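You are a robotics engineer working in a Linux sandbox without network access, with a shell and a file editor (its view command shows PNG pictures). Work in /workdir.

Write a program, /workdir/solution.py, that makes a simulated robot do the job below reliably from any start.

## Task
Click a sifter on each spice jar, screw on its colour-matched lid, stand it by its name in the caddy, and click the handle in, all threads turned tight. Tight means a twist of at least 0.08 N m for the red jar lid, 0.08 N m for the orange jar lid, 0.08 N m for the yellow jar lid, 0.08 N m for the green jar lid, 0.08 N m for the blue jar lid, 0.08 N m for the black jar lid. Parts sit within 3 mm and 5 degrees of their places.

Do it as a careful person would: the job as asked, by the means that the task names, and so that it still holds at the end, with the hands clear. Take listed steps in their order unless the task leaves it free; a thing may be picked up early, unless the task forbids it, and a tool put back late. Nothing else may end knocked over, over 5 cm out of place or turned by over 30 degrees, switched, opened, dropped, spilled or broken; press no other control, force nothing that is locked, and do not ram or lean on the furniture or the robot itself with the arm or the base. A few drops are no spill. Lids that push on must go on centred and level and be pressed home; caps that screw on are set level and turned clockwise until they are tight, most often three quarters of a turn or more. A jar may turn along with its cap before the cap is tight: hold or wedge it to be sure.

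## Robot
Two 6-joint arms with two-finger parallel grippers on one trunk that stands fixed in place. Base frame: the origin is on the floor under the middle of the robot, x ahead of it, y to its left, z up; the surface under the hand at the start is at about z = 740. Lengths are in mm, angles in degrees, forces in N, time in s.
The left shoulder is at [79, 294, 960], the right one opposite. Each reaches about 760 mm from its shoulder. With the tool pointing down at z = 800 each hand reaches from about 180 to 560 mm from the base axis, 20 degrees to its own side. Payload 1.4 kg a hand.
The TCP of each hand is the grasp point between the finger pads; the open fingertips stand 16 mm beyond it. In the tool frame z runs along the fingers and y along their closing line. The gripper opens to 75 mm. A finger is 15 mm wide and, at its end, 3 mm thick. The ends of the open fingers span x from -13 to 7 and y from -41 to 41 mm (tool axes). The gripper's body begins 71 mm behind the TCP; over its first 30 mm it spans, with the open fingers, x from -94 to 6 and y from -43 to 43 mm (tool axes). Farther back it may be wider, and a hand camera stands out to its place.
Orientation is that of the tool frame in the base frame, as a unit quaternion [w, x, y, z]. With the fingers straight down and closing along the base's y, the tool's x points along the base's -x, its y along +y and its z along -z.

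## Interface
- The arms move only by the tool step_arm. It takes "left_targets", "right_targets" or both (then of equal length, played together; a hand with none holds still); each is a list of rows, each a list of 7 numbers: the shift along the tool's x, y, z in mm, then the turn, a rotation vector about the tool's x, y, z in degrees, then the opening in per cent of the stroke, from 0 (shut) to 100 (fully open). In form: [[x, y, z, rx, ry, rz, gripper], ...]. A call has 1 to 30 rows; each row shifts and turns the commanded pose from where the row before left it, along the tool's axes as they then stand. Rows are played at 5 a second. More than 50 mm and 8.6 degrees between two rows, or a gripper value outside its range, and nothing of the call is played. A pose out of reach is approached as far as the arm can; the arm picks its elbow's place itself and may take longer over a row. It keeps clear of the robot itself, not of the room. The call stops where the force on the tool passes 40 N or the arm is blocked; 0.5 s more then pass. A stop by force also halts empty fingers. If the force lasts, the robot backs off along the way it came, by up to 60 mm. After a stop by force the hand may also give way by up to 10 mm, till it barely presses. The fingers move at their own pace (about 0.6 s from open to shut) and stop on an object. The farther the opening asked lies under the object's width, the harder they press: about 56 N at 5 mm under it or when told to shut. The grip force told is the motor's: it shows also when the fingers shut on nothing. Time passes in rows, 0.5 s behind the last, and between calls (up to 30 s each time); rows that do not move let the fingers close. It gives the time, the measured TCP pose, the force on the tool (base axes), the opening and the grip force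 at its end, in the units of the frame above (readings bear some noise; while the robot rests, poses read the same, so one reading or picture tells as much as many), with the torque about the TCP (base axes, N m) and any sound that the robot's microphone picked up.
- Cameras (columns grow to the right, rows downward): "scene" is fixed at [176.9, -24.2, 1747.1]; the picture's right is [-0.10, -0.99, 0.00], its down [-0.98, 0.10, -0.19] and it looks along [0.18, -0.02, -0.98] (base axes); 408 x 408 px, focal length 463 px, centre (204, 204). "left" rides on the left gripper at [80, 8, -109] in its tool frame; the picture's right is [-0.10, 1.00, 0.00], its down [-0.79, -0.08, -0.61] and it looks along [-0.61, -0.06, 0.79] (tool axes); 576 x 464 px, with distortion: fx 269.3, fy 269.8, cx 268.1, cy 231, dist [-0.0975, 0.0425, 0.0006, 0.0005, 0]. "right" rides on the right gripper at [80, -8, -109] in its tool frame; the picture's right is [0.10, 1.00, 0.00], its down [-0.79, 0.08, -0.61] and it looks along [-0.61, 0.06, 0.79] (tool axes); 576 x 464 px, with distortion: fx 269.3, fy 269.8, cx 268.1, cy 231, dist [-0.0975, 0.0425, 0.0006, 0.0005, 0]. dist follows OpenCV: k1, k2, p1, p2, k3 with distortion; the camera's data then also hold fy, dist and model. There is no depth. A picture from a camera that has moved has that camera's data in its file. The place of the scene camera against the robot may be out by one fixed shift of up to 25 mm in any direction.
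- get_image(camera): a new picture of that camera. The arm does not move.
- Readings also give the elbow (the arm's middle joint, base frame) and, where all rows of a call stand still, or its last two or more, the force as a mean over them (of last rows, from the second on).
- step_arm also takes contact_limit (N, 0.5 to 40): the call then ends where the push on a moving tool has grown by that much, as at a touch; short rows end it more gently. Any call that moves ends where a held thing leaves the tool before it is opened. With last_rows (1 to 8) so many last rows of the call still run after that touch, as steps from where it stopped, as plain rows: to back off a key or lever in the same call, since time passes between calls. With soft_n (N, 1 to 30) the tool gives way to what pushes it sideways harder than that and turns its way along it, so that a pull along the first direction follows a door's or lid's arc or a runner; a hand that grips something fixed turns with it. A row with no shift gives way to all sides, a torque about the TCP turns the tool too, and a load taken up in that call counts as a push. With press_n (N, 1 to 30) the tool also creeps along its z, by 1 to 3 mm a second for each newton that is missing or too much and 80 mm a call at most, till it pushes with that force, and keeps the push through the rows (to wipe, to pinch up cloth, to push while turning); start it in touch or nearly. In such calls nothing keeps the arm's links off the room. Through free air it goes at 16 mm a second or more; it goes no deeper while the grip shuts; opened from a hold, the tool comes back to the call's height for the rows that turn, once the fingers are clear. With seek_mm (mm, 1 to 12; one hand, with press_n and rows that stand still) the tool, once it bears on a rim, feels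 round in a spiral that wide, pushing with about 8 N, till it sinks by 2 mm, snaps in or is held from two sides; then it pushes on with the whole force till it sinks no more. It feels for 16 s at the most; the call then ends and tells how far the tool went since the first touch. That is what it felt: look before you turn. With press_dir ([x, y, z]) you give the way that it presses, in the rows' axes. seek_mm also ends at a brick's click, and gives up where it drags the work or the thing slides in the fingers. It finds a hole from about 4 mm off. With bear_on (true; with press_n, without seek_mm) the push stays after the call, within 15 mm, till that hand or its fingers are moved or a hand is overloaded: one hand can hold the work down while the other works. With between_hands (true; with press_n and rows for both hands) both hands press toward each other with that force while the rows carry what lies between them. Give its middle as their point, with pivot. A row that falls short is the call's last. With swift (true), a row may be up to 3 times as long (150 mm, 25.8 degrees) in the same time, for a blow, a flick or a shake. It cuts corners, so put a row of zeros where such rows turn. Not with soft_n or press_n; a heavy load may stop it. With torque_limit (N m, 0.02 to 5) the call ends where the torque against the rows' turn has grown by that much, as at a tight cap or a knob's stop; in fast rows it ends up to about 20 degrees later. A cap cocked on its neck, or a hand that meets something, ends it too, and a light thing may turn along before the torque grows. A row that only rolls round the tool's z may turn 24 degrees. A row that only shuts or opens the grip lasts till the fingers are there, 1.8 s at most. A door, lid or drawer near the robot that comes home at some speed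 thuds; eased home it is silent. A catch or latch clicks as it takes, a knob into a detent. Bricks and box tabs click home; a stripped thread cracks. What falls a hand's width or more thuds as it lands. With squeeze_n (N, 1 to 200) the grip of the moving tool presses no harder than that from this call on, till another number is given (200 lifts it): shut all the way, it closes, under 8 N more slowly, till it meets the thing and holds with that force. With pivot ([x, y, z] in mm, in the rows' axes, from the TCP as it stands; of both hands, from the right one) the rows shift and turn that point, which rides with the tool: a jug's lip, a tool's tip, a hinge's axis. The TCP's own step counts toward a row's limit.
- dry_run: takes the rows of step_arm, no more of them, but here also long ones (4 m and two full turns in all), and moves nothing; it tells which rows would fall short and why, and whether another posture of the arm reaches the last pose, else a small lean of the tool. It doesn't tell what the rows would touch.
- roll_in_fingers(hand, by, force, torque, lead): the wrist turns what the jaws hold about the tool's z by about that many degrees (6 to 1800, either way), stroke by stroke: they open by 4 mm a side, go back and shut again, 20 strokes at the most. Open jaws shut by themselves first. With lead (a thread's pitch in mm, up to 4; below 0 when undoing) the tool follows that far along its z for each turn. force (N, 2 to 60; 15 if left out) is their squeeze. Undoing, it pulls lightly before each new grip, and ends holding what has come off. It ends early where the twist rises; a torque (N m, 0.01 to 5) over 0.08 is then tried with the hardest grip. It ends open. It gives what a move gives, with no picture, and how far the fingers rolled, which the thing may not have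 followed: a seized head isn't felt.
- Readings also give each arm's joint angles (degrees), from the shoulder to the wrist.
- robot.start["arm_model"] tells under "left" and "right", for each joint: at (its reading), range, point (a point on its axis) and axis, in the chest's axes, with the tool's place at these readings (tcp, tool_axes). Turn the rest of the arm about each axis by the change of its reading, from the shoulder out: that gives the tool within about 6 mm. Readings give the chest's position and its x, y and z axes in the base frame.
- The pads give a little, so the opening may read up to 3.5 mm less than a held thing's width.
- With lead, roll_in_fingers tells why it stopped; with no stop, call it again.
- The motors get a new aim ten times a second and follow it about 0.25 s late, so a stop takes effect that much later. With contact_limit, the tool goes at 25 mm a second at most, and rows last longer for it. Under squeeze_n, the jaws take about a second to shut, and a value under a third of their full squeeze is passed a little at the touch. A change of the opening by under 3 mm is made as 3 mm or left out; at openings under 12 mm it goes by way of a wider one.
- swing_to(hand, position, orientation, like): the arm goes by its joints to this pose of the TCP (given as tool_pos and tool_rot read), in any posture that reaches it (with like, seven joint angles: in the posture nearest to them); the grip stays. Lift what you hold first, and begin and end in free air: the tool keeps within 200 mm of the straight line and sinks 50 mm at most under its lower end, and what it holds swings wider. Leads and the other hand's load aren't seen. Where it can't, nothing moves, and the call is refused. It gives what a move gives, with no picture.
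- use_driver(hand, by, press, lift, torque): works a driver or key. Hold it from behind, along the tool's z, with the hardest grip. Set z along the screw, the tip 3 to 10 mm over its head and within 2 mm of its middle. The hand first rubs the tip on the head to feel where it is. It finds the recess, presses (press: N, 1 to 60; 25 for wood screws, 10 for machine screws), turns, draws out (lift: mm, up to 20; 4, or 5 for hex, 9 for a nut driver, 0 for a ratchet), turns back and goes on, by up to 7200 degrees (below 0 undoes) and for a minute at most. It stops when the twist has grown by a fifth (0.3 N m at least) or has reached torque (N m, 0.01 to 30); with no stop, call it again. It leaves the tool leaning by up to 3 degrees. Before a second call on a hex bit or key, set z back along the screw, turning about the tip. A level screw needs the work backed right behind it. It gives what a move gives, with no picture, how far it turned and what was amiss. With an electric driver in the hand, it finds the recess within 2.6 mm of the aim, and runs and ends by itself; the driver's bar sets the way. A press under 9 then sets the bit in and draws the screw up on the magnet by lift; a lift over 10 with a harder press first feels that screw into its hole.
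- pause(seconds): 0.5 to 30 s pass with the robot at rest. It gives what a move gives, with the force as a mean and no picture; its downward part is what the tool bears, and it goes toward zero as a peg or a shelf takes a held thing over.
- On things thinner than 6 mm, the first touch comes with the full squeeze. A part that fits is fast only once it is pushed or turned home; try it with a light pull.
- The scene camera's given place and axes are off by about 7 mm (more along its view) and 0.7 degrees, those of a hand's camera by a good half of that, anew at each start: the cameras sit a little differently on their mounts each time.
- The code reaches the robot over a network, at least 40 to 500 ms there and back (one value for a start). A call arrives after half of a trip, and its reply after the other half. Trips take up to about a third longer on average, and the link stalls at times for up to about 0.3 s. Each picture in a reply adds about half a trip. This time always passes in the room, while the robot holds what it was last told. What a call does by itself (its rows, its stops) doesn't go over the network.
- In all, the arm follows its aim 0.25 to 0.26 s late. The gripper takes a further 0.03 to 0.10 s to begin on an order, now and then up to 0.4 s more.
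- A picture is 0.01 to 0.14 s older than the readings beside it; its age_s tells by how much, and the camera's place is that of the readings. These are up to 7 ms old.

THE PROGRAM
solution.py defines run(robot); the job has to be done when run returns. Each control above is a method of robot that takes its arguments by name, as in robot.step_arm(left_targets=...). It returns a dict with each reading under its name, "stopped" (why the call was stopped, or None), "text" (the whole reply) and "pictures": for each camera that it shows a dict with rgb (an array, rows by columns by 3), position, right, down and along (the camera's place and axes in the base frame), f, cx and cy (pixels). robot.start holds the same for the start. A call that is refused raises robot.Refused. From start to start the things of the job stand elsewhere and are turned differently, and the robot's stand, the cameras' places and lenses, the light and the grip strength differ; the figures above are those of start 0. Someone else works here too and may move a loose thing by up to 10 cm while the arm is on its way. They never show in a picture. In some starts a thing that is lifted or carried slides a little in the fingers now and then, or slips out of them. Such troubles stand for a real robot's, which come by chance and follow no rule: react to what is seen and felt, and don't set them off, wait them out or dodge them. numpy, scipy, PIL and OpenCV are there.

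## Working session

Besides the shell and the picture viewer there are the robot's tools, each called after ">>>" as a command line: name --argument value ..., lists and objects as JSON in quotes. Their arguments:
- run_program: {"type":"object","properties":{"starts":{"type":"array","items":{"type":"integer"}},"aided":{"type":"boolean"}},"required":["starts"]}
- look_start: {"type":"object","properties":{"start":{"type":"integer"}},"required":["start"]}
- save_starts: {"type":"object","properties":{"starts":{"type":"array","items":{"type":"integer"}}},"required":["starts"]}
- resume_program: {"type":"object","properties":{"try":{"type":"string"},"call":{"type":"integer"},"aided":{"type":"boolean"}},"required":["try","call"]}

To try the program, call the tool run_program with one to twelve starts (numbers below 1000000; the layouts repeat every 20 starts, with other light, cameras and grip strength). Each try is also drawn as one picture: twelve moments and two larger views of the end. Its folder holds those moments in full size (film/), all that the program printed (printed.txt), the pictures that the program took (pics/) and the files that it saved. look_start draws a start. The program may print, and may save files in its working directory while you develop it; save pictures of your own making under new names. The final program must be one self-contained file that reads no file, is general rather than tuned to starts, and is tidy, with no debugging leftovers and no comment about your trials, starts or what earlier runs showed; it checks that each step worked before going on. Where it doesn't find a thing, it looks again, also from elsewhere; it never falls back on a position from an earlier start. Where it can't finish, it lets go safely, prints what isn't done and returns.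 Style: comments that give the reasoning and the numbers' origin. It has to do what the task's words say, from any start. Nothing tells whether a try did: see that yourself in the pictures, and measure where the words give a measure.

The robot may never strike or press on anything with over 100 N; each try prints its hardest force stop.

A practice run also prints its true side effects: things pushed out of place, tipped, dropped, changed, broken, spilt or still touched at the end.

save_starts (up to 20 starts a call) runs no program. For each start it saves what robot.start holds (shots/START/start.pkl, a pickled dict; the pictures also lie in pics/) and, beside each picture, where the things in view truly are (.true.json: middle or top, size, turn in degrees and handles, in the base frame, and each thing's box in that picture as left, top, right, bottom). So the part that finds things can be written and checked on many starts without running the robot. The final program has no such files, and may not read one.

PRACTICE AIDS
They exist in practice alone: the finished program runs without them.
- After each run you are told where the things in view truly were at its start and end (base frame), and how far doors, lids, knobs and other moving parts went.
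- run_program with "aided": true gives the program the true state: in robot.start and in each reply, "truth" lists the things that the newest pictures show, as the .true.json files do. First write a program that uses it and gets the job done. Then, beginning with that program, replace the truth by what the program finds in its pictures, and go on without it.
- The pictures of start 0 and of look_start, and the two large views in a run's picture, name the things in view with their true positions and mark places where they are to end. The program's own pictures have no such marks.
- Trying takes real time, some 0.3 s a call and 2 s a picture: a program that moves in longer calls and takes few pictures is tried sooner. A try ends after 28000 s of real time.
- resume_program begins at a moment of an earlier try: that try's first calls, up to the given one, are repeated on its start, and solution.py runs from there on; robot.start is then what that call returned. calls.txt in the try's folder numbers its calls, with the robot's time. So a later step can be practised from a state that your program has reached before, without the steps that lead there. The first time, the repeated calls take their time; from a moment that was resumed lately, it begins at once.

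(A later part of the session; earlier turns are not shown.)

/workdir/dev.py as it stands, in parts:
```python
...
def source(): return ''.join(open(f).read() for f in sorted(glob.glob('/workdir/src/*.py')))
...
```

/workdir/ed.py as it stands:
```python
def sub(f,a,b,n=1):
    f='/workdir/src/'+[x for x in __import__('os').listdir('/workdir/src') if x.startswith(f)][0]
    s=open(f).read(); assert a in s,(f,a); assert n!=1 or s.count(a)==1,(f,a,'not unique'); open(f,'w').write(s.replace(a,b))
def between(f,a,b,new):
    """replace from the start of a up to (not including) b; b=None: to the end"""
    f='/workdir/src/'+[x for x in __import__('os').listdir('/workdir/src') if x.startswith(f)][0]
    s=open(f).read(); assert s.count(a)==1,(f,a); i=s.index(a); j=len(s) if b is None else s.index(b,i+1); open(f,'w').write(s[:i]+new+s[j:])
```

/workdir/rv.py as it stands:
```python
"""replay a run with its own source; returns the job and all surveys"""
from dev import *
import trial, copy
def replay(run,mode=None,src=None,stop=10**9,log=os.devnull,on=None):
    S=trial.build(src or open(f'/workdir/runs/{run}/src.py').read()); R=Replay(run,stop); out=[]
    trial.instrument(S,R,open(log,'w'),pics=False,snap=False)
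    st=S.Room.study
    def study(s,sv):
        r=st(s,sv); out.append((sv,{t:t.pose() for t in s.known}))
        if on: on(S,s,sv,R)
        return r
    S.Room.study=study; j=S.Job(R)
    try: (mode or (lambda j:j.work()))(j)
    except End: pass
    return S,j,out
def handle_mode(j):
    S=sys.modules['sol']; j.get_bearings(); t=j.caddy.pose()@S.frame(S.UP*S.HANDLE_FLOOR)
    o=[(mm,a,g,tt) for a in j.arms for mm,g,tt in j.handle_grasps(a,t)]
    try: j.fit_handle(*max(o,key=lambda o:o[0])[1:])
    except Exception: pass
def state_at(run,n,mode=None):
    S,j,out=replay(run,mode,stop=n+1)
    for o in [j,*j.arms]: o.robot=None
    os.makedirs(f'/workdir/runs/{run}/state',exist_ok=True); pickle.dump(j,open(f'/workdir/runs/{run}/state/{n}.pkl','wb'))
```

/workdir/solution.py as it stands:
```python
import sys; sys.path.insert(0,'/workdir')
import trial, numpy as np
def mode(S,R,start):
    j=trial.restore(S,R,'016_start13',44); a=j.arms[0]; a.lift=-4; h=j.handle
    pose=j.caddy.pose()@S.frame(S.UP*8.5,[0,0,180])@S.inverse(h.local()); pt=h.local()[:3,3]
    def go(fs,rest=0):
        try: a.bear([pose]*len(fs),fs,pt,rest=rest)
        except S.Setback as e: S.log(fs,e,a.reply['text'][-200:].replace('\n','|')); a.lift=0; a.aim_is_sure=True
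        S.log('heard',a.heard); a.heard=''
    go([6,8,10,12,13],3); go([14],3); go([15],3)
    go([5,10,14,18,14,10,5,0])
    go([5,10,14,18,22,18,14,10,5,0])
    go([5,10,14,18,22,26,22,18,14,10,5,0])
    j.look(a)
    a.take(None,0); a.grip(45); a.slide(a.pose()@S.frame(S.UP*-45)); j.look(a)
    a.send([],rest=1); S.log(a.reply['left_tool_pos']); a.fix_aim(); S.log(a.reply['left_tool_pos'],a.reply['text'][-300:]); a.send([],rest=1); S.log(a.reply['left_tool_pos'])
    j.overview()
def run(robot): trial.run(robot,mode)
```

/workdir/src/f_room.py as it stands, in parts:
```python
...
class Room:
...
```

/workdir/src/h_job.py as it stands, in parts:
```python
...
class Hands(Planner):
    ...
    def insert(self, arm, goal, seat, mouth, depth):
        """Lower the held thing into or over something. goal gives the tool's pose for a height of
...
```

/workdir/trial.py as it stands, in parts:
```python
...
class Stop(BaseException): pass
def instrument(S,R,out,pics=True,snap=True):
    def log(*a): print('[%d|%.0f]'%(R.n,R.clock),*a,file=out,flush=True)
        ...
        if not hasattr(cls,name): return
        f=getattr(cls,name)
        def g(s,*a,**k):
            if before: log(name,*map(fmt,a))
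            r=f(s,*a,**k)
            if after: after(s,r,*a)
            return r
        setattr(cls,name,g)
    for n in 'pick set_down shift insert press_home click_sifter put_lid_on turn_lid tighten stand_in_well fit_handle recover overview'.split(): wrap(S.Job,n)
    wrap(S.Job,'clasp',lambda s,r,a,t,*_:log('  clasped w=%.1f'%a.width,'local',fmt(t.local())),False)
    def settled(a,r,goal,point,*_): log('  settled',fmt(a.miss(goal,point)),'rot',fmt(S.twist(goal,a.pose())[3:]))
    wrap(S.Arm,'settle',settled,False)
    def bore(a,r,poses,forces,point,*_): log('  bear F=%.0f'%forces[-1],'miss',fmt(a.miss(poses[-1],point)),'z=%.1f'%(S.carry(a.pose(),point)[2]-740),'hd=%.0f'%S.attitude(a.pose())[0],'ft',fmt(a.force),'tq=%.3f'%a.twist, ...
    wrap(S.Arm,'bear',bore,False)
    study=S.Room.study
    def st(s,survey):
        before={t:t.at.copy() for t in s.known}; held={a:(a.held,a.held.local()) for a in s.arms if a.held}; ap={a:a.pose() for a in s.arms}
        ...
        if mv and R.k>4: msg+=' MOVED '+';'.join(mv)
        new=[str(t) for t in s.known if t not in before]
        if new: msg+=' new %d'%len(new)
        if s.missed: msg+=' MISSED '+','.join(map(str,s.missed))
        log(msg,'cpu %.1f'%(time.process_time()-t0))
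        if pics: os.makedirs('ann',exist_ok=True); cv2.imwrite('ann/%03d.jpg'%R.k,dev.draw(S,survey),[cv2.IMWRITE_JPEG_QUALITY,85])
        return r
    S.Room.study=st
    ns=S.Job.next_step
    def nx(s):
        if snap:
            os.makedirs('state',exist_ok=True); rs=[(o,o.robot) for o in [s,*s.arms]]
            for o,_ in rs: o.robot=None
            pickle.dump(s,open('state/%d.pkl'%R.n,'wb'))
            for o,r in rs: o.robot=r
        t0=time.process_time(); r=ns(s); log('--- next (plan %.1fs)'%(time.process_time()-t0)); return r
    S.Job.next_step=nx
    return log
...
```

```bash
                merit = (taking + setting - tilt / 100 - 4 * outside * (handle.holder is self.stand) - 20 * lever
                         - self.mishaps(handle, arm, *attitude(source @ grip)[:2]))
                found.append((merit, grip, seat))
        return found

    def viewpoints(self, place):
        """Poses, from three sides, in which a hand's camera has a place in view ahead of the fingers."""
        hull, obstacles = hand_points(STROKE), self.obstacles()
        arms = sorted(self.arms, key=lambda arm: apart(place, arm.chain.foot))
        for aside in (0, 60, -60):
            for arm, pitch in itertools.product(arms, (0, 15, 30, 45)):
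                heading = bearing(level(0, place[0]) + level(90, place[1]) - arm.chain.foot) + aside
                pose = pointing([*place[:2], TABLE + 40], heading, pitch) @ frame(UP * -150)
                if arm.slack_at(pose) >= SLACK and obstacles.clearance(pose, hull) > 10:
                    yield arm, pose
                    break

''')
sub('g_','bearing(level(0, place[0]) + level(90, place[1]) - arm.chain.foot)','bearing(place[:2] - arm.chain.foot[:2])')
sub('g_','''        """Poses to goal: straight there if that is clear, else up, across as low as is clear, and down."""''','''        """Poses to goal: up, across and down. A load goes as low as is clear, in case it slips; the empty
        hand keeps over the jars' height, in case one has been moved."""''')
sub('g_','''        for height in [0, *np.arange(ends[:, 2].min() + 20, 1070, 20)]:
''','''        lowest = min(TABLE + CAPPED_H + 40, ends[:, 2].max() if arm.held else np.inf)
        for height in [*np.arange(lowest, 1070, 20), *np.arange(lowest - 20, TABLE, -20)]:
''')
EOF
python e7.py; cat > src/h_job.py <<'EOF'


# --------------------------------------------------------------------------
# Skills
# --------------------------------------------------------------------------

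SQUEEZE = {"sifter": 30, "lid": 40, "jar": 40, "handle": 56}        # N: twice what the pushes need
WEIGHT = {"sifter": 0.0, "lid": 0.1, "jar": 1.2, "handle": 0.6}     # N, by how far each pulls the hand down
PULSE = np.array([0.3, 0.55, 0.8, 1, 1, 1, 0.7, 0.4, 0.15, 0])      # a push, row by row
TIGHT = 0.11        # N m over the free running twist: the 0.08 asked for, and the reading's scatter


class Hands(Planner):
    def park(self, arm):
        """Out to the side, where it is clear of the other arm and of the scene camera's view."""
        if not arm.parked:
            side = SIDE[arm.hand]
            arm.glide(self.route(arm, pointing([200, 480 * side, 1000], 50 * side)))
            arm.parked = True

    def travel(self, arm, goal):
        self.park(next(other for other in self.arms if other is not arm))
        arm.parked = False
        arm.glide(self.route(arm, goal))

    def overview(self):
        for arm in self.arms:
            self.park(arm)
        return self.look_from_above()

    def look_at_load(self, arm):
        """Measure how the held thing lies in the fingers, allowing for more and more of a slide."""
        held = arm.held
        for slide in (1, 3, 8):
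            if not arm.still_holds():
                raise Setback(f"the {held} slipped out")
            # Between flat pads a thing can slide and turn in their plane only.
            self.belief.loosen(held.index, slide * np.array([0.7, 0.05, 0.7, 0.05, 0.05, 0.05]))
            held.may_turn([0, 1, 0], BITE, slide * (0.3 if held is self.handle else 1.0))
            if held is self.handle:     # its round bar can also roll between them
                held.may_turn(held.local()[:3, 0], BITE, slide * 1.0)
            survey = self.look(arm)
            if survey.sees(held):
                break
        return survey

    def expect(self, arm, thing):
        """Look, and make sure that this thing, and what the hand holds, are where they should be."""
        before = thing.at
        survey = self.look_at_load(arm) if arm.held else self.look(arm)
        if arm.held and not survey.sees(arm.held):
            raise Setback(f"the {arm.held} doesn't lie in the fingers as it should")
        if not survey.sees(thing):
            self.missed.add(thing)
            raise Setback(f"the {thing} isn't to be seen in its place")
        if apart(thing.at, before) > 12:
            raise Setback(f"the {thing} has been moved")

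    def aimed(self, arm, base, heading):
        """The tool's pose, at this heading, that has the held thing upright with its underside at base."""
        local = arm.held.local()
        axis = local[:3, 2]
        pose = pointing([0, 0, 0], heading, np.degrees(np.arctan2(-axis[0], -axis[2])))
        pose = frame(turn=np.degrees(np.cross(pose[:3, :3] @ axis, UP))) @ pose
        return shifted(pose, base - (pose @ local)[:3, 3])

    def clasp(self, arm, thing):
        """Shut the fingers on a thing and note how it lies between them."""
        arm.grip(0, squeeze_n=SQUEEZE[thing.kind])
        arm.send([], rest=2)
        if abs(arm.width - (width_of(thing) - 1.5)) > 3:      # the pads give by 1.5 mm
            raise Setback(f"the fingers shut to {arm.width:.0f} mm on the {thing}")
        local = inverse(arm.pose()) @ thing.pose()
        # The pads centre it and square it up.
        if thing is self.handle:
            axis, bite = local[:3, 0], UP * GRIP_Z
        else:
            axis, bite = local[:3, 2], UP * bite_height(thing, 0)
        centred = carry(local, bite) * [1, 0, 1]
        local = frame(turn=rot(np.degrees(np.cross(axis, axis * [1, 0, 1]))) @ local[:3, :3])
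        thing.put(shifted(local, centred - carry(local, bite)), [0.6, 0.3, 0.6, 0.1, 0.1, 0.1], arm)
        thing.may_turn([0, 1, 0], BITE, 0.4)
        thing.may_turn(local[:3, 0], BITE, 2.0 if thing is self.handle else 0.3)
        arm.take(thing, WEIGHT[thing.kind])

    def close_in(self, arm, thing, goal, offset, opening):
        """Stop short of the pose that goal gives, look, and put the open fingers round the thing."""
        self.attempt = (thing, arm, *attitude(goal())[:2])
        arm.open_to(opening)
        self.travel(arm, shifted(goal(), offset))
        self.expect(arm, thing)
        for other in self.missed:
            if apart(other.at, thing.at) < 200:
                raise Setback(f"the {other} is gone from its place, and may be in the way")
        pose = goal()
        if self.obstacles(thing).clearance(pose, hand_points(opening)) < -4:
            raise Setback(f"something has come too close to the {thing}")
        arm.slide(pose, mm=9)
        arm.settle(pose, BITE, 1.0, tries=2)

    def pick(self, arm, thing, pitch, heading):
        self.close_in(arm, thing, lambda: grasp(thing, thing.at, heading, pitch),
                      UP * (height_of(thing) - bite_height(thing, pitch) + 32), width_of(thing) + SPARE)
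        self.clasp(arm, thing)

    def let_go(self, arm, rise=42.0, spare=SPARE):
        """Open and leave: straight up, or back along the fingers from the handle's bar."""
        way, spare = (-arm.pose()[:3, 2], 2 * SPARE) if arm.held is self.handle else (UP, spare)
        arm.take(None, 0.0)
        arm.grip(arm.width + spare)
        away = arm.reachable(shifted(arm.pose(), way * rise))
        if away is not None:
            arm.slide(away, mm=12)

    def set_down(self, arm, place, heading):
        thing = arm.held
        self.travel(arm, self.aimed(arm, place + UP * 18, heading))
        self.look_at_load(arm)
        if any(gap_to(t, place) < width_of(thing) / 2 + 4 for t in self.known if t.holder is None):
            raise Setback(f"the place for setting the {thing} down is taken")
        arm.slide(self.aimed(arm, place - UP * 2, heading), mm=3)
        thing.stand(*thing.at[:2])
        self.let_go(arm, height_of(thing) - bite_height(thing, 0) + 32)
        self.expect(arm, thing)

    def shift(self, thing, place, here):
        _, arm, pitch, taking, setting = shared(here, self.holds(thing, place, list(here)))
        self.pick(arm, thing, pitch, taking)
        self.set_down(arm, place, setting)

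    def insert(self, arm, goal, seat, mouth, depth):
        """Lower the held thing into or over something. goal gives the tool's pose for a height of
        its underside; it has gone in once it sinks from mouth to near depth under a light push."""
        self.travel(arm, goal(mouth + 20))
        self.expect(arm, seat)
        arm.heard = ""
        for attempt in range(8):
            point = arm.held.local()[:3, 3]
            arm.slide(goal(mouth + 4), mm=5)
            self.expect(arm, seat)
            # If it keeps landing on the rim, the picture misleads: feel round it in a widening spiral.
            aside = level(137.5 * attempt, 0.8 * np.sqrt(max(attempt - 1, 0)))
            arm.settle(shifted(goal(mouth + 3), aside), point, 0.6, tries=4)
            arm.steer(shifted(goal(depth), aside), point, mm=1.5)
            arm.bear([goal(depth)] * 2, [2, 4], point, rest=1)
            if arm.miss(goal(depth), point)[2] < (mouth - depth) / 2:
                return
            arm.take(arm.held, WEIGHT[arm.held.kind])
        raise Setback(f"the {arm.held} keeps landing on the rim of the {seat}")

    def press_home(self, arm, pose, forces):
        """Push harder and harder until something clicks. Each push rises and falls within one call,
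        since the controller takes a hand that stays far short of its aim for blocked."""
        for force in forces:
            if not arm.has_clicked():
                with contextlib.suppress(Setback):
                    arm.bear([pose] * len(PULSE), force * PULSE, arm.held.local()[:3, 3])
        return arm.has_clicked()

    def click_sifter(self, sifter, jar, arm, pitch, taking, setting):
        def goal(height):
            return self.aimed(arm, jar.at + UP * height, setting)

        self.pick(arm, sifter, pitch, taking)
        self.insert(arm, goal, jar, JAR_H, SIFTER_RESTS)
        if not self.press_home(arm, goal(SIFTED_H - SIFTER_H), (22, 27, 32)):      # it takes about 18 N
            raise Setback(f"the sifter didn't click on the {jar}")
        self.sifters.remove(sifter)
        jar.top = "sifter"
        self.belief.loosen(jar.index, Thing.ON_TABLE)
        self.let_go(arm, 35)
        self.expect(arm, jar)

    def put_lid_on(self, jar, arm, taking, span):
        def goal(height):
            return self.aimed(arm, jar.at + UP * height, span[1])

        self.pick(arm, self.lid_of(jar), 0, taking)
        self.insert(arm, goal, jar, SIFTED_H, LID_RESTS)
        self.lids.remove(arm.held)
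        jar.top = "lid"
        self.turn_lid(arm, jar, span)

    def lid_grasp(self, jar, heading):
        return grasp(self.lid_of(jar), jar.at + UP * (height_of(jar) - LID_H), heading, 0)

    def clasp_lid(self, arm, jar):
        self.lid_of(jar).put(frame(jar.at + UP * (height_of(jar) - LID_H)), np.zeros(6))
        self.clasp(arm, self.lid_of(jar))

    def tighten(self, jar, arm, span):
        """Go on with a lid whose turning was broken off."""
        self.close_in(arm, jar, lambda: self.lid_grasp(jar, span[1]), UP * 42, TURN_OPENING)
        self.clasp_lid(arm, jar)
        self.turn_lid(arm, jar, span)

    def turn_lid(self, arm, jar, span):
        """Turn clockwise, in strokes, until the twist has twice in a row been TIGHT over what it is while
        the lid runs free. The hand bears down on the lid, which holds the jar by its friction on the table,
        with 6 mN m a newton. At 30 N the jar gives way at 0.18 N m: twice what is asked, and no thread strips."""
        lid, heading, free, twists = arm.held, span[1], [], []
        self.belief.loosen(jar.index, Thing.ON_TABLE)
        while not jar.fast:
            if heading < span[0] + 12:
                self.ease_off(arm, heading)
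                self.wind_back(arm, jar, span)
                heading = span[1]
            running = jar.turned < 385      # the twist rises over the last 40 degrees before the seat
            step = min(67 if running else 20, heading - span[0])
            force = 10 if running else 30 if jar.turned < 600 else 35
            shares = np.linspace(0, 1, int(step / 7) + 3)[1:]
            base = np.r_[jar.at[:2], lid.at[2]]
            poses = [self.aimed(arm, base - UP * THREAD_PITCH * step * share / 360, heading - step * share)
                     for share in shares]
            arm.bear(poses, np.interp(shares, [0, 0.6], [-arm.lift, force]), lid.local()[:3, 3], rest=2)
            if not arm.still_holds():
                raise Setback(f"the fingers slipped off the {lid}")
            heading, jar.turned = heading - step, jar.turned + step
            (free if running else twists).append(arm.twist)
            jar.fast = len(twists) > 2 and min(twists[-2:]) - np.median(free or [0.03]) > TIGHT
            if jar.turned > 720 and not jar.fast:
                print(f"The {lid} is down on its seat, but its twist reads only {max(twists):.2f} N m.")
                jar.fast = True
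        self.ease_off(arm, heading)
        jar.stand(*lid.at[:2])
        self.let_go(arm)
        self.expect(arm, jar)

    def ease_off(self, arm, heading):
        pose = self.aimed(arm, arm.held.at, heading)
        arm.bear([pose] * 4, -arm.lift * np.array([0.65, 0.35, 0.1, 0]), arm.lift_point)

    def wind_back(self, arm, jar, span):
        arm.take(None, 0.0)
        arm.grip(TURN_OPENING)
        start = attitude(arm.pose())[0]
        sweep = (span[1] - start) % 360
        arm.glide([self.lid_grasp(jar, start + sweep * share) for share in eased(sweep / 7)])
        arm.settle(self.lid_grasp(jar, span[1]), BITE, 1.0, tries=2)
        self.clasp_lid(arm, jar)

    def well(self, jar, height=WELL_FLOOR):
        return carry(self.caddy.pose(), [*WELLS[jar.colour], height])

    def stand_in_well(self, jar, arm, pitch, taking, setting):
        def goal(height):
            return self.aimed(arm, self.well(jar, height), setting)

        self.pick(arm, jar, pitch, taking)
        self.insert(arm, goal, self.caddy, CADDY_SIZE[2], WELL_FLOOR)
        jar.put(frame([*WELLS[jar.colour], WELL_FLOOR]), [0.5, 0.5, 0.5, 1, 1, 0.01], self.caddy)
        self.belief.loosen(self.caddy.index, Thing.ON_TABLE * 0.5)
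        self.let_go(arm, spare=11)      # the next jar's lid is 20 mm away
        self.expect(arm, jar)

    def handle_pose(self, holder, seat, height):
        """The tool's pose that has the handle over this seat of its holder, its legs' ends at height."""
        return holder.pose() @ frame(UP * height, seat[:3, :3]) @ inverse(self.handle.local())

    def fit_handle(self, arm, grip, seat):
        handle, caddy, in_stand = self.handle, self.caddy, self.handle.holder is self.stand
        self.close_in(arm, handle, lambda: handle.pose() @ grip, -45 * (handle.pose() @ grip)[:3, 2],
                      width_of(handle) + 2 * SPARE)
        self.clasp(arm, handle)
        arm.heard = ""
        if in_stand:
            arm.slide(raised(arm.pose(), STAND_SIZE[2] + 12), mm=5)
            self.insert(arm, lambda z: self.handle_pose(caddy, seat, z), caddy, CADDY_SIZE[2], HANDLE_RESTS)
        handle.fast = self.press_home(arm, self.handle_pose(caddy, seat, HANDLE_FLOOR), (20, 26, 32))   # about 15 N
        handle.put(seat, [0.3, 0.3, 3, 0.5, 0.3, 0.3], caddy)
        self.let_go(arm)
        self.expect(arm, handle)
        if not handle.fast:
            raise Setback("the handle didn't click in")

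    def put_back(self, arm):
        """Put the handle back in its stand, or anything else down on a free place nearby."""
        thing = arm.held
        arm.take(thing, WEIGHT[thing.kind])
        if thing is self.handle:
            seat = frame(UP * STAND_FLOOR)
            self.insert(arm, lambda z: self.handle_pose(self.stand, seat, z), self.stand, STAND_SIZE[2], STAND_FLOOR)
            thing.put(seat, LOOSE_IN_STAND, self.stand)
            self.let_go(arm)
            return
        pitch = attitude(self.aimed(arm, thing.at, 0))[1]
        here = {(arm, pitch): (0, 0)}
        place = self.halfway(thing, here, here)
        if place is None:
            raise Setback(f"there is no room to set the {thing} down")
        self.set_down(arm, place, self.holds(thing, place, here)[arm, pitch][1])

    def free_hands(self):
        """Free the hands without harm, whatever they were doing."""
        for arm in self.arms:
            thing = arm.held
            carried = thing in self.things and thing.holder is arm
            if carried and arm.still_holds():
                self.put_back(arm)
            elif thing or arm.opening == 0:
                if carried:     # it has fallen: look for it below the hand
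                    thing.stand(*thing.at[:2])
                    self.missed.add(thing)
                self.let_go(arm)


# --------------------------------------------------------------------------
# The job
# --------------------------------------------------------------------------

# Places (for the left arm; mirrored for the right), heading, pitch and lean from which a hand's camera
# looks the table over. They differ in every joint, which tells the joints' errors apart.
LOOKOUTS = (((310, 100, 955), -5, 5, 0), ((420, 110, 955), 5, 22, -10), ((330, 280, 940), 15, 10, 10),
            ((320, 30, 935), -70, 10, -12), ((340, 60, 935), 35, 15, 0))
# Places whose surroundings together cover what the hands can reach.
DISTRICTS = np.array([(280, 0), (300, -250), (330, -480), (560, -400), (600, -130), (600, 200), (300, 280)], float)
MOST_STEPS, MOST_SETBACKS = 120, 30     # the job takes some 30 steps


class Job(Hands):
    def __init__(self, robot):
        super().__init__(robot)
        self.searches = 0

    def get_bearings(self):
        survey = self.overview()
        for arm in self.arms:
            side = SIDE[arm.hand]
            for (x, y, z), heading, pitch, lean in LOOKOUTS:
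                self.travel(arm, pointing([x, y * side, z], heading * side, pitch, lean * side))
                self.look(arm)
        if not self.known:
            raise Setback("nothing of the job is to be seen")
        survey.view.pose = self.scene_camera(self.belief.mean)
        self.map_table(survey.view)

    def comb_table(self):
        """Look everywhere for what hasn't been found, each time from another side."""
        self.searches += 1
        self.overview()
        for place in DISTRICTS:
            views = list(self.viewpoints(place))
            if views and len(self.known) < len(self.things):
                arm, pose = views[self.searches % len(views)]
                self.travel(arm, pose)
                self.look(arm)

    def find_missed(self):
        """Look for what isn't in its place: from above, then from close by and from several sides."""
        if self.missed:
            self.overview()
        for thing in [t for t in self.things if t in self.missed]:
            for arm, pose in self.viewpoints(thing.at) if thing in self.missed else ():
                if thing in self.missed:
                    self.travel(arm, pose)
                    self.look(arm)
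            if thing in self.missed:
                print(f"The {thing} can't be found.")
                self.missed.discard(thing)
                thing.rough = thing.holder = None

    def keen(self, arm):
        """Changing arms takes time."""
        return 0.0 if arm.parked else 0.6

    def nearest_foot(self, point):
        return min(apart(point, arm.chain.foot) for arm in self.arms)

    def jars_at_hand(self):
        return [thing for thing in self.loose() if thing.kind == "jar"]

    def relays(self, thing, here, there):
        """No one grip serves at both ends: set the thing down in between."""
        place = self.halfway(thing, here, there)
        if place is not None:
            yield lambda: self.shift(thing, place, here)

    def bench_steps(self):
        """Lids are turned with the hand upright, which only reaches 46 cm: bring the jars within that."""
        for jar in sorted(self.jars_at_hand(), key=lambda jar: self.nearest_foot(jar.at)):
            if not jar.fast and not self.turnable(jar):
                here = self.holds(jar, jar.at)
                place = self.bench(jar, here)
                if place is not None:
                    yield lambda: self.shift(jar, place, here)

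    def sifter_steps(self):
        sifters = [thing for thing in self.loose() if thing.kind == "sifter"]
        jars = [jar for jar in self.jars_at_hand() if not jar.top]
        if not (sifters and jars):
            return
        heres = {sifter: self.holds(sifter, sifter.at) for sifter in sifters}
        theres = {jar: self.holds(sifters[0], jar.at + UP * SIFTER_RESTS, ignore=[jar]) for jar in jars}
        ways = {sifter: [(shared(heres[sifter], theres[jar]), jar) for jar in jars
                         if shared(heres[sifter], theres[jar])] for sifter in sifters}
        # The sifter with the fewest jars open to it chooses first.
        for sifter in sorted(sifters, key=lambda s: (not ways[s], len(ways[s]), self.nearest_foot(s.at))):
            if ways[sifter]:
                way, jar = max(ways[sifter], key=lambda option: option[0][0] + self.keen(option[0][1]))
                yield lambda: self.click_sifter(sifter, jar, *way[1:])
            else:
                yield from self.relays(sifter, heres[sifter], max(theres.values(), key=len))

    def lid_steps(self):
        options = []
        for jar in [jar for jar in self.jars_at_hand() if jar.top and not jar.fast]:
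            lid, spans = self.lid_of(jar), {arm: self.turning_range(arm, jar, jar.at) for arm in self.arms}
            there = {(arm, 0): ((span[1] - span[0]) / 100, span) for arm, span in spans.items() if span}
            if jar.top == "lid" and there:
                arm = max(there, key=lambda grip: there[grip][0])[0]
                yield lambda: self.tighten(jar, arm, spans[arm])
            elif lid in self.loose():
                here = self.holds(lid, lid.at)
                way = shared(here, there)
                rank = way[0] / 10 + self.keen(way[1]) if way else max([self.keen(a) for a, _ in here] + [0])
                options.append((rank, lid, jar, way, here, there))
        for _, lid, jar, way, here, there in sorted(options, key=lambda option: -option[0]):
            if way:
                yield lambda: self.put_lid_on(jar, way[1], *way[3:])
            else:
                yield from self.relays(lid, here, there)

    def well_steps(self, jars):
        """Far wells first: reaching for them, the hand's camera passes low over the near ones."""
        for jar in sorted(jars, key=lambda jar: -self.nearest_foot(self.well(jar)) - self.well(jar)[0] / 2):
            here, there = self.holds(jar, jar.at), self.holds(jar, self.well(jar))
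            way = shared(here, there)
            if way:
                yield lambda: self.stand_in_well(jar, *way[1:])
            else:
                yield from self.relays(jar, here, there)

    def handle_steps(self):
        handle = self.handle
        if handle in self.known and not handle.fast and all(jar.holder is self.caddy for jar in self.jars):
            options = [(merit, arm, grip, seat) for arm in self.arms for merit, grip, seat in self.handle_grasps(arm)]
            if options:
                yield lambda: self.fit_handle(*max(options, key=lambda option: option[0])[1:])

    def clearing_steps(self, needs):
        """Where the hand can't get to one of these things at its place, move away what is in its way."""
        for thing, base in needs:
            for other in [] if self.holds(thing, base) else self.loose():
                if other is thing or apart(other.at, base) > 200:
                    continue
                with self.supposing(other, NOWHERE):
                    grips = foremost(self.holds(thing, base))
                here = self.holds(other, other.at)

                def judge(place):
                    leg = shared(here, self.holds(other, place, foremost(here)))
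                    with self.supposing(other, place):
                        if leg and self.holds(thing, base, grips):
                            return leg[0] + 3 * (other.kind == "jar" and self.turnable(other))

                if grips and here:
                    place = self.best_spot(other, 15, lambda places: -distances(places, other.at) / 300, judge)
                    if place is not None:
                        yield lambda: self.shift(other, place, here)

    def steps(self):
        """All that can be done next, in the task's order. Only what can't be done at all is passed over."""
        def where(things):
            return [(thing, thing.at) for thing in things if thing in self.loose()]

        if not self.bare.any():
            yield self.get_bearings
        if len(self.known) < len(self.things) and self.searches < 3:
            yield self.comb_table
        yield from self.bench_steps()
        yield from self.sifter_steps()
        yield from self.clearing_steps(where(self.sifters))
        yield from self.lid_steps()
        yield from self.clearing_steps(where(self.lids + [jar for jar in self.jars if not jar.fast]))
        if self.caddy in self.known:
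            capped = [jar for jar in self.jars_at_hand() if jar.fast]
            yield from self.well_steps(capped)
            yield from self.clearing_steps(where(capped) + [(jar, self.well(jar)) for jar in capped])
            yield from self.handle_steps()
        if not all(arm.parked for arm in self.arms):
            yield self.overview     # the hands end clear of the work, and all is checked once more

    def next_step(self):
        self.sort_colours()
        return next(self.steps(), None)

    def work(self):
        setbacks = 0
        for count in itertools.count():
            try:
                self.free_hands()
                if count >= MOST_STEPS or setbacks >= MOST_SETBACKS:
                    for arm in self.arms:
                        self.park(arm)
                    break
                self.find_missed()
                self.attempt, step = None, self.next_step()
                if step is None:
                    break
                step()
            except (Setback, self.robot.Refused) as setback:
                print(f"Setback: {setback}.")
                setbacks += 1
                self.failed += [self.attempt] if self.attempt else []
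                if setbacks > MOST_SETBACKS + 3:
                    break
        self.report()

    def report(self):
        undone = []
        for jar in self.jars:
            lacks = [words for words, done in (("sifter", jar.top), ("tight lid", jar.fast),
                                               ("place in the caddy", jar.holder is self.caddy)) if not done]
            undone += [f"the {jar} lacks its {', '.join(lacks)}"] if lacks else []
        undone += [] if self.handle.fast else ["the handle isn't clicked in"]
        undone += [f"the {arm.hand} hand still holds the {arm.held}" for arm in self.arms if arm.held]
        print("Not done: " + "; ".join(undone) + "." if undone else "The job is done.")


def run(robot):
    Job(robot).work()
EOF
python - <<'EOF'
import sys; sys.path.insert(0,'/workdir')
from ed import *
sub('f_','''        self.handle.put(frame(UP * STAND_FLOOR), [0.5, 0.5, 0.5, 2.0, 0.3, 0.7], self.stand)''','''        self.handle.put(frame(UP * STAND_FLOOR), LOOSE_IN_STAND, self.stand)''')
sub('f_','''def footprint(thing):''','''LOOSE_IN_STAND = np.array([0.5, 0.5, 0.5, 2.0, 0.3, 0.7])       # the handle may lean by some degrees in it


def footprint(thing):''')
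s=open('/workdir/sim.py').read()
s=s.replace("def turn_lid(s,a,lid,jar,span):\n        s.log","def turn_lid(s,a,jar,span):\n        lid=a.held; jar.turned=480; s.log").replace("s.tight.add(jar)","jar.fast=True").replace("def fit_handle(s,a,grip,turn):","def fit_handle(s,a,grip,seat):").replace("s.handle.holder=s.caddy","Job.fit_handle(s,a,grip,seat)")
s=s.replace("    def recover(s): import traceback; traceback.print_exc(); raise StopIteration\n","")
s=s.replace("type('x',(),{'view':None})","type('x',(),{'view':type('y',(),{})})").replace("def map_table(s,v): pass","def map_table(s,v): s.bare=s.bare0").replace("j.bare=m>0","j.bare0=m>0").replace("type('r',(),{'start':st})","type('r',(),{'start':st,'Refused':KeyError})").replace("'DONE' if j.handle.holder is j.caddy","'DONE' if j.handle.fast")
open('/workdir/sim.py','w').write(s)
EOF
bash simall.sh 130 | grep -v "^The job is done"
```

```text
0 17s robot 676s pics 104 DONE   Rredj0>(348,-276) Rgrej10>(300,-360) Rblaj20>(264,-228) Rs-12 Rs10 Rs0 Rs0 Rs0 Rs0 Ryell0/200 Lgr
1 19s robot 646s pics 101 DONE   Rblaj20>(372,-228) Rgrej20>(324,-312) Rredj45>(372,-48) Rs0 Rs0 Rs40 Rs0 Rs10 Rs0 Ryell0/200 Lgre
2 20s robot 651s pics 101 DONE   Rredj35>(348,-276) Rgrej45>(264,-228) Rs0 Rs0 Rs-12 Rs20 Rs0 Rs10 Ryell0/200 Lgrel0>(300,12) Lblu
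3 23s robot 606s pics 95 DONE   Rredj0>(276,-276) Rbluj10>(348,120) Rgrej28>(516,-276) Rs-12 Rs-12 Rs-12 Rs0 Rs0 Ls0 Lblul0/200 Lr
4 18s robot 628s pics 98 DONE   Rbluj10>(324,-396) Rredj28>(264,-48) Rgrej28>(276,-312) Rblaj45>(480,-300) Rs-12 Rs20 Rs10 Rs0 Rs0
5 20s robot 598s pics 98 DONE   Rs0 Rs0 Rs0 Rs10 Rs0 Rs20 Lgrel20>(360,-36) Lblul45>(312,-120) Lblal20>(336,24) Lredl35>(288,-180)
6 27s robot 646s pics 104 DONE   Rredj0>(300,-324) Rgrej20>(264,-240) Rs-12 Rs-12 Rs0 Rs-12 Rs0 Rs0 Lgrel0>(288,24) Lblul28>(288,-
7 17s robot 620s pics 98 DONE   Rredj20>(456,-348) Rblaj28>(360,-372) Rs-12 Rs-12 Rs40 Rs-12 Rs0 Rs0 Rgrel0/200 Rblal0/200 Lblul0>
8 14s robot 600s pics 95 DONE   Rredj20>(348,-432) Rgrej28>(288,-348) Rs0 Rs0 Rs0 Rs0 Rs0 Rs0 Ryell0/200 Rblal0/200 Rgrel0/200 Lbl
9 21s robot 639s pics 101 DONE   Rblaj10>(312,-312) Rbluj10>(456,-192) Rgrej10>(276,-108) Rredj40>(372,240) Rs0 Rs20 Rs0 Rs0 Rs0 L
10 17s robot 633s pics 101 DONE   Rredj0>(336,-360) Rblaj20>(480,-288) Rgrej35>(444,-168) Rs0 Rs0 Rs0 Rs0 Rs0 Rs0 Ryell0/200 Rblal
11 24s robot 648s pics 101 DONE   Rredj10>(288,144) Rgrej20>(456,-204) Rs0 Rs-12 Rs-12 Rs-12 Rs10 Ls0 Lredl0/200 Lgrel0>(288,-24) 
12 16s robot 621s pics 98 DONE   Rredj20>(288,-276) Rgrej28>(276,-372) Rs0 Rs0 Rs20 Rs0 Rs0 Rs0 Ryell0/200 Rgrel0/200 Lblul0>(300,
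13 22s robot 667s pics 104 DONE   Rblaj20>(360,-204) Rredj45>(396,192) Rgrej40>(336,-300) Rs0 Rs0 Rs0 Rs0 Rs10 Ls0 Lredl0/200 Lgre
14 21s robot 661s pics 101 DONE   Rblaj20>(276,60) Rgrej20>(360,108) Rredj40>(468,-300) Rs10 Rs0 Rs0 Rs0 Rs0 Ls10 Lgrel0/200 Lblal
15 26s robot 659s pics 101 DONE   Rredj10>(276,-288) Rblaj28>(348,-216) Rgrej45>(384,84) Rs0 Rs0 Rs0 Rs0 Rs0 Ls0 Lgrel0/200 Lblul1
16 30s robot 710s pics 107 DONE   Rblaj20>(420,-240) Rredj20>(324,-216) Lgrej35>(240,-168) Rs-12 Rs-12 Rs-12 Rs0 Rs0 Rs10 Lgrel0>(
17 21s robot 635s pics 98 DONE   Rgrej20>(336,-240) Rredj20>(312,36) Rs0 Rs0 Rs0 Ls-12 Rs0 Rs20 Rgrel0/200 Lblul0>(324,-84) Lredl0
18 27s robot 658s pics 104 DONE   Rredj20>(384,-180) Rblaj28>(264,144) Rgrej40>(276,-252) Rs0 Rs0 Rs-12 Rs0 Rs0 Ls0 Lblal0/200 Lgr
19 19s robot 648s pics 101 DONE   Rgrej10>(348,-288) Rredj20>(324,-384) Rblaj45>(384,-24) Rs0 Rs0 Rs0 Rs0 Rs0 Rs0 Ryell0/200 Lgrel
```

```bash
cd /workdir; python - <<'EOF'
from ed import *
sub('h_','''                self.missed.discard(thing)
                thing.rough = thing.holder = None
''','''                self.missed.discard(thing)
                if thing is not self.handle:    # that is tall: keep clear of where it may still be
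                    thing.rough = thing.holder = None
''')
sub('h_','''        if handle in self.known and not handle.fast and all(jar.holder is self.caddy for jar in self.jars):
''','''        if (handle in self.known and handle.holder and not handle.fast
                and all(jar.holder is self.caddy for jar in self.jars)):
''')
s=open('trial.py').read()
s=s.replace("fit_handle recover overview'","fit_handle put_back comb_table overview'")
s=s.replace("""    ns=S.Job.next_step
""","""    sc=S.Room.sort_colours
    def sort(s):
        b=[t.colour for t in s.jars+s.all_lids]; sc(s)
        if b!=[t.colour for t in s.jars+s.all_lids]: log('RECOLOURED',[(c,str(t),dict(t.votes)) for c,t in zip(b,s.jars+s.all_lids) if c!=t.colour])
    S.Room.sort_colours=sort
    ns=S.Job.next_step
""")
open('trial.py','w').write(s)
open('solution.py','w').write("""import sys; sys.path.insert(0,'/workdir')
import trial
def run(robot): trial.run(robot)
""")
EOF
OMP_NUM_THREADS=1 python - <<'EOF'
import rv
S,j,out=rv.replay('016_start3',src=__import__('dev').source(),stop=27,log='/tmp/l.txt')
print([(str(t),dict(t.votes)) for t in j.jars+j.lids], j.bare.sum())
EOF
tail -5 /tmp/l.txt | cut -c1-200
```

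```text
Setback: the red jar isn't to be seen in its place.
[('green jar', {'green': 3, None: 1}), ('blue jar', {'blue': 4, None: 1}), ('black jar', {None: 2, 'black': 4}), ('red jar', {'red': 4, None: 2}), ('orange jar', {'orange': 4}), ('yellow jar', {'yellow': 5, None: 1}), ('green lid', {'green': 6}), ('blue lid', {'blue': 9}), ('black lid', {'black': 4, None: 1}), ('red lid', {'red': 5, None: 1}), ('orange lid', {'orange': 7}), ('yellow lid', {None: 2, 'yellow': 2})] 32618
[24|56] shift red jar [ 444. -444.  740.] 
[24|56] pick R red jar 0 -50.9
[26|60]   pic 12 right n=1 sup=0.93 dhand [-0.6  0.4 -1.8] cpu 0.2
[26|60] PRINT Setback: the red jar isn't to be seen in its place.
[26|60] overview
```

>>> run_program --starts '[60,61,62,63,64,65,66,67,68,69,70,71]'

```text
start 60: the program ran to its end; ended at 1319 s after 678 calls; force stops 0; side effects: none; picture: runs/020_start60/film.png
truly, at the start (base frame, mm): spice caddy middle [507.0, -5.0, 755.0], turned 75.0 degrees; paprika jar middle [531.0, -250.0, 780.0], turned -115.0 degrees; cayenne jar middle [397.0, -362.0, 780.0], turned -12.0 degrees; curry jar middle [343.0, -176.0, 780.0], turned 25.0 degrees; thyme jar middle [531.0, -175.0, 780.0], turned -115.0 degrees; garlic jar middle [438.0, -244.0, 780.0], turned -80.0 degrees; pepper jar middle [593.0, -334.0, 780.0], turned -76.0 degrees; sifter middle [343.0, -101.0, 745.0], turned -4.0 degrees; red jar lid middle [382.0, 246.0, 751.0], turned 167.0 degrees; sifter middle [283.0, -103.0, 745.0], turned -78.0 degrees; orange jar lid middle [492.0, 251.0, 751.0], turned 24.0 degrees; sifter middle [214.0, -76.0, 745.0], turned -71.0 degrees; yellow jar lid middle [312.0, 103.0, 751.0], turned 27.0 degrees; sifter middle [344.0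, -38.0, 745.0], turned -86.0 degrees; green jar lid middle [390.0, 163.0, 751.0], turned 0.0 degrees; sifter middle [251.0, 3.0, 745.0], turned -86.0 degrees
truly, at the end (base frame, mm): spice caddy middle [507.0, -5.0, 755.0], turned 75.0 degrees; paprika jar middle [524.0, -77.0, 788.0], turned -120.0 degrees; cayenne jar middle [542.0, -15.0, 788.0], turned 10.0 degrees; curry jar middle [558.0, 49.0, 788.0], turned 27.0 degrees; thyme jar middle [454.0, -58.0, 788.0], turned 169.0 degrees; garlic jar middle [472.0, 5.0, 788.0], turned -109.0 degrees; pepper jar middle [488.0, 68.0, 788.0], turned -83.0 degrees; red jar lid middle [524.0, -77.0, 822.0], turned 127.0 degrees; orange jar lid middle [542.0, -15.0, 821.0], turned -71.0 degrees; yellow jar lid middle [558.0, 49.0, 821.0], turned 33.0 degrees; green jar lid middle [454.0, -58.0, 821.0], turned -76.0 degrees; blue jar lid middle [472.0, 5.0, 821.0], turned -74.0 degrees; black jar lid middle [488.0, 68.0, 821.0], turned 157.0 degrees; caddy handle middle [507.0, -5.0, 820.0], turned -105.0 degrees
Setback: the black jar isn't to be seen in its place.
Setback: the left arm stopped short: out of reach.
The job is done.

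start 61: the program ran to its end; ended at 1652 s after 731 calls; force stops 0; side effects: none; picture: runs/020_start61/film.png
truly, at the start (base frame, mm): spice caddy middle [555.0, 46.0, 755.0], turned -24.0 degrees; paprika jar middle [678.0, -121.0, 780.0], turned -86.0 degrees; cayenne jar middle [444.0, -298.0, 780.0], turned 21.0 degrees; curry jar middle [415.0, -134.0, 780.0], turned 52.0 degrees; thyme jar middle [592.0, -132.0, 780.0], turned -116.0 degrees; garlic jar middle [496.0, -174.0, 780.0], turned -97.0 degrees; pepper jar middle [596.0, -267.0, 780.0], turned -66.0 degrees; sifter middle [249.0, -71.0, 745.0], turned -66.0 degrees; red jar lid middle [426.0, 281.0, 751.0], turned 131.0 degrees; sifter middle [261.0, 16.0, 745.0], turned -78.0 degrees; orange jar lid middle [576.0, 262.0, 751.0], turned -99.0 degrees; sifter middle [284.0, 99.0, 745.0], turned -108.0 degrees; yellow jar lid middle [289.0, 178.0, 751.0], turned 50.0 degrees; sifter middle [339.0, -114.0, 745.0], turned -71.0 degrees; green jar lid middle [370.0, 193.0, 751.0], turned -65.0 degrees; sifter middle [348.0, 12.0, 745.0], turned -78.0 degrees
truly, at the end (base frame, mm): spice caddy middle [555.0, 46.0, 755.0], turned -24.0 degrees; paprika jar middle [479.0, 40.0, 788.0], turned -118.0 degrees; cayenne jar middle [539.0, 13.0, 788.0], turned 1.0 degrees; curry jar middle [599.0, -14.0, 788.0], turned 26.0 degrees; thyme jar middle [508.0, 106.0, 788.0], turned -103.0 degrees; garlic jar middle [568.0, 79.0, 788.0], turned -92.0 degrees; pepper jar middle [628.0, 51.0, 788.0], turned -79.0 degrees; red jar lid middle [479.0, 40.0, 821.0], turned -27.0 degrees; orange jar lid middle [539.0, 13.0, 821.0], turned 70.0 degrees; yellow jar lid middle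 [599.0, -14.0, 821.0], turned -115.0 degrees; green jar lid middle [508.0, 106.0, 821.0], turned -110.0 degrees; blue jar lid middle [568.0, 79.0, 821.0], turned -166.0 degrees; black jar lid middle [628.0, 51.0, 821.0], turned -90.0 degrees; caddy handle middle [554.0, 46.0, 820.0], turned 156.0 degrees
Setback: the green jar doesn't lie in the fingers as it should.
Setback: the green jar isn't to be seen in its place.
Setback: the caddy isn't to be seen in its place.
Setback: the stand isn't to be seen in its place.
The job is done.

start 62: the program ran to its end; ended at 1908 s after 981 calls; force stops 0; side effects: none; picture: runs/020_start62/film.png
truly, at the start (base frame, mm): spice caddy middle [496.0, 36.0, 755.0], turned -89.0 degrees; paprika jar middle [646.0, -142.0, 780.0], turned -99.0 degrees; cayenne jar middle [452.0, -288.0, 780.0], turned -131.0 degrees; curry jar middle [488.0, -115.0, 780.0], turned -141.0 degrees; thyme jar middle [642.0, -34.0, 780.0], turned 61.0 degrees; garlic jar middle [347.0, -176.0, 780.0], turned 142.0 degrees; pepper jar middle [488.0, -208.0, 780.0], turned 86.0 degrees; sifter middle [307.0, -85.0, 745.0], turned -93.0 degrees; red jar lid middle [426.0, 286.0, 751.0], turned -88.0 degrees; sifter middle [232.0, -14.0, 745.0], turned -89.0 degrees; orange jar lid middle [538.0, 283.0, 751.0], turned -86.0 degrees; sifter middle [269.0, 91.0, 745.0], turned -86.0 degrees; yellow jar lid middle [272.0, 165.0, 751.0], turned -44.0 degrees; sifter middle [371.0, -46.0, 745.0], turned -51.0 degrees; green jar lid middle [357.0, 213.0, 751.0], turned -23.0 degrees; sifter middle [353.0, 62.0, 745.0], turned -153.0 degrees
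truly, at the end (base frame, mm): spice caddy middle [496.0, 37.0, 755.0], turned -89.0 degrees; paprika jar middle [458.0, 101.0, 788.0], turned -132.0 degrees; cayenne jar middle [459.0, 36.0, 788.0], turned -165.0 degrees; curry jar middle [459.0, -29.0, 788.0], turned 120.0 degrees; thyme jar middle [530.0, 104.0, 788.0], turned -163.0 degrees; garlic jar middle [531.0, 38.0, 788.0], turned 103.0 degrees; pepper jar middle [531.0, -30.0, 788.0], turned 54.0 degrees; red jar lid middle [458.0, 101.0, 822.0], turned -103.0 degrees; orange jar lid middle [459.0, 36.0, 822.0], turned 164.0 degrees; yellow jar lid middle [459.0, -29.0, 821.0], turned -65.0 degrees; green jar lid middle [530.0, 104.0, 821.0], turned 54.0 degrees; blue jar lid middle [531.0, 38.0, 821.0], turned -159.0 degrees; black jar lid middle [531.0, -30.0, 821.0], turned -105.0 degrees; caddy handle middle [496.0, 36.0, 820.0], turned -90.0 degrees
Setback: the sifter isn't to be seen in its place.
Setback: the right arm stopped short: stopped in row 6 (right hand): the arm was blocked; the commanded pose is now the measured one.
Setback: the yellow jar isn't to be seen in its place.
Setback: the right arm stopped short: stopped in row 8 (right hand): the arm was blocked (hand on something outside); the commanded pose is now the measured one.
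Setback: the right arm stopped short: stopped in row 8 (right hand): the arm was blocked; the commanded pose is now the measured one.
Setback: the yellow jar isn't to be seen in its place.
Setback: the right arm stopped short: stopped in row 4 (right hand): the arm was blocked (hand on something outside); the commanded pose is now the measured one.
Setback: the right arm stopped short: stopped in row 8 (right hand): the arm was blocked; the commanded pose is now the measured one.
Setback: the right arm stopped short: stopped in row 6 (right hand): the arm was blocked (hand on something outside); the commanded pose is now the measured one.
Setback: the yellow jar isn't to be seen in its place.
Setback: the yellow jar isn't to be seen in its place.
Setback: the yellow jar isn't to be seen in its place.
Setback: the yellow jar isn't to be seen in its place.
Setback: the yellow jar isn't to be seen in its place.
Setback: the yellow jar isn't to be seen in its place.
Setback: the black jar isn't to be seen in its place.
Setback: the right arm stopped short: out of reach.
Setback: the left arm stopped short: out of reach.
Setback: the yellow jar keeps landing on the rim of the caddy.
Setback: the left arm stopped short: out of reach.
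The job is done.

start 63: the program ran to its end; ended at 661 s after 226 calls; force stops 0; side effects: none; picture: runs/020_start63/film.png
truly, at the start (base frame, mm): spice caddy middle [492.0, -59.0, 755.0], turned -91.0 degrees; paprika jar middle [531.0, -300.0, 780.0], turned -115.0 degrees; cayenne jar middle [364.0, -317.0, 780.0], turned 148.0 degrees; curry jar middle [434.0, -221.0, 780.0], turned -63.0 degrees; thyme jar middle [617.0, -234.0, 780.0], turned 27.0 degrees; garlic jar middle [534.0, -212.0, 780.0], turned -71.0 degrees; pepper jar middle [442.0, -332.0, 780.0], turned -60.0 degrees; sifter middle [210.0, -189.0, 745.0], turned -83.0 degrees; red jar lid middle [381.0, 197.0, 751.0], turned 96.0 degrees; sifter middle [233.0, -101.0, 745.0], turned -90.0 degrees; orange jar lid middle [470.0, 169.0, 751.0], turned -95.0 degrees; sifter middle [192.0, 29.0, 745.0], turned -96.0 degrees; yellow jar lid middle [248.0, 93.0, 751.0], turned -162.0 degrees; sifter middle [349.0, -181.0, 745.0], turned -21.0 degrees; green jar lid middle [366.0, 44.0, 751.0], turned -91.0 degrees; sifter middle [309.0, -96.0, 745.0], turned 61.0 degrees
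truly, at the end (base frame, mm): spice caddy middle [492.0, -59.0, 755.0], turned -91.0 degrees; paprika jar middle [362.0, -415.0, 780.0], turned -136.0 degrees; cayenne jar middle [364.0, -317.0, 780.0], turned 148.0 degrees; curry jar middle [434.0, -221.0, 780.0], turned -63.0 degrees; thyme jar middle [468.0, -306.0, 780.0], turned -72.0 degrees; garlic jar middle [267.0, -285.0, 780.0], turned -75.0 degrees; pepper jar middle [457.0, -403.0, 780.0], turned -58.0 degrees; sifter middle [267.0, -285.0, 817.0], turned -104.0 degrees; red jar lid middle [381.0, 197.0, 751.0], turned 96.0 degrees; sifter middle [362.0, -415.0, 817.0], turned -160.0 degrees; orange jar lid middle [470.0, 169.0, 751.0], turned -95.0 degrees; sifter middle [192.0, 29.0, 745.0], turned -96.0 degrees; yellow jar lid middle [248.0, 93.0, 751.0], turned -162.0 degrees; sifter middle [349.0, -181.0, 745.0], turned -21.0 degrees; green jar lid middle [366.0, 44.0, 751.0], turned -91.0 degrees; sifter middle [309.0, -96.0, 745.0], turned 61.0 degrees
Setback: the right arm stopped short: stopped in row 7 (right hand): the held thing left the tool; the commanded pose is now the measured one.
Setback: the sifter isn't to be seen in its place.
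Setback: the sifter isn't to be seen in its place.
Setback: the sifter isn't to be seen in its place.
Setback: the sifter isn't to be seen in its place.
Setback: the sifter isn't to be seen in its place.
Setback: the sifter isn't to be seen in its place.
Setback: the sifter isn't to be seen in its place.
Setback: the sifter isn't to be seen in its place.
Setback: the sifter isn't to be seen in its place.
Setback: the sifter isn't to be seen in its place.
Setback: the sifter isn't to be seen in its place.
Setback: the sifter isn't to be seen in its place.
Setback: the sifter isn't to be seen in its place.
Setback: the sifter isn't to be seen in its place.
Setback: the sifter isn't to be seen in its place.
Setback: the sifter isn't to be seen in its place.
Setback: the sifter isn't to be seen in its place.
Setback: the sifter isn't to be seen in its place.
Setback: the sifter isn't to be seen in its place.
Setback: the sifter isn't to be seen in its place.
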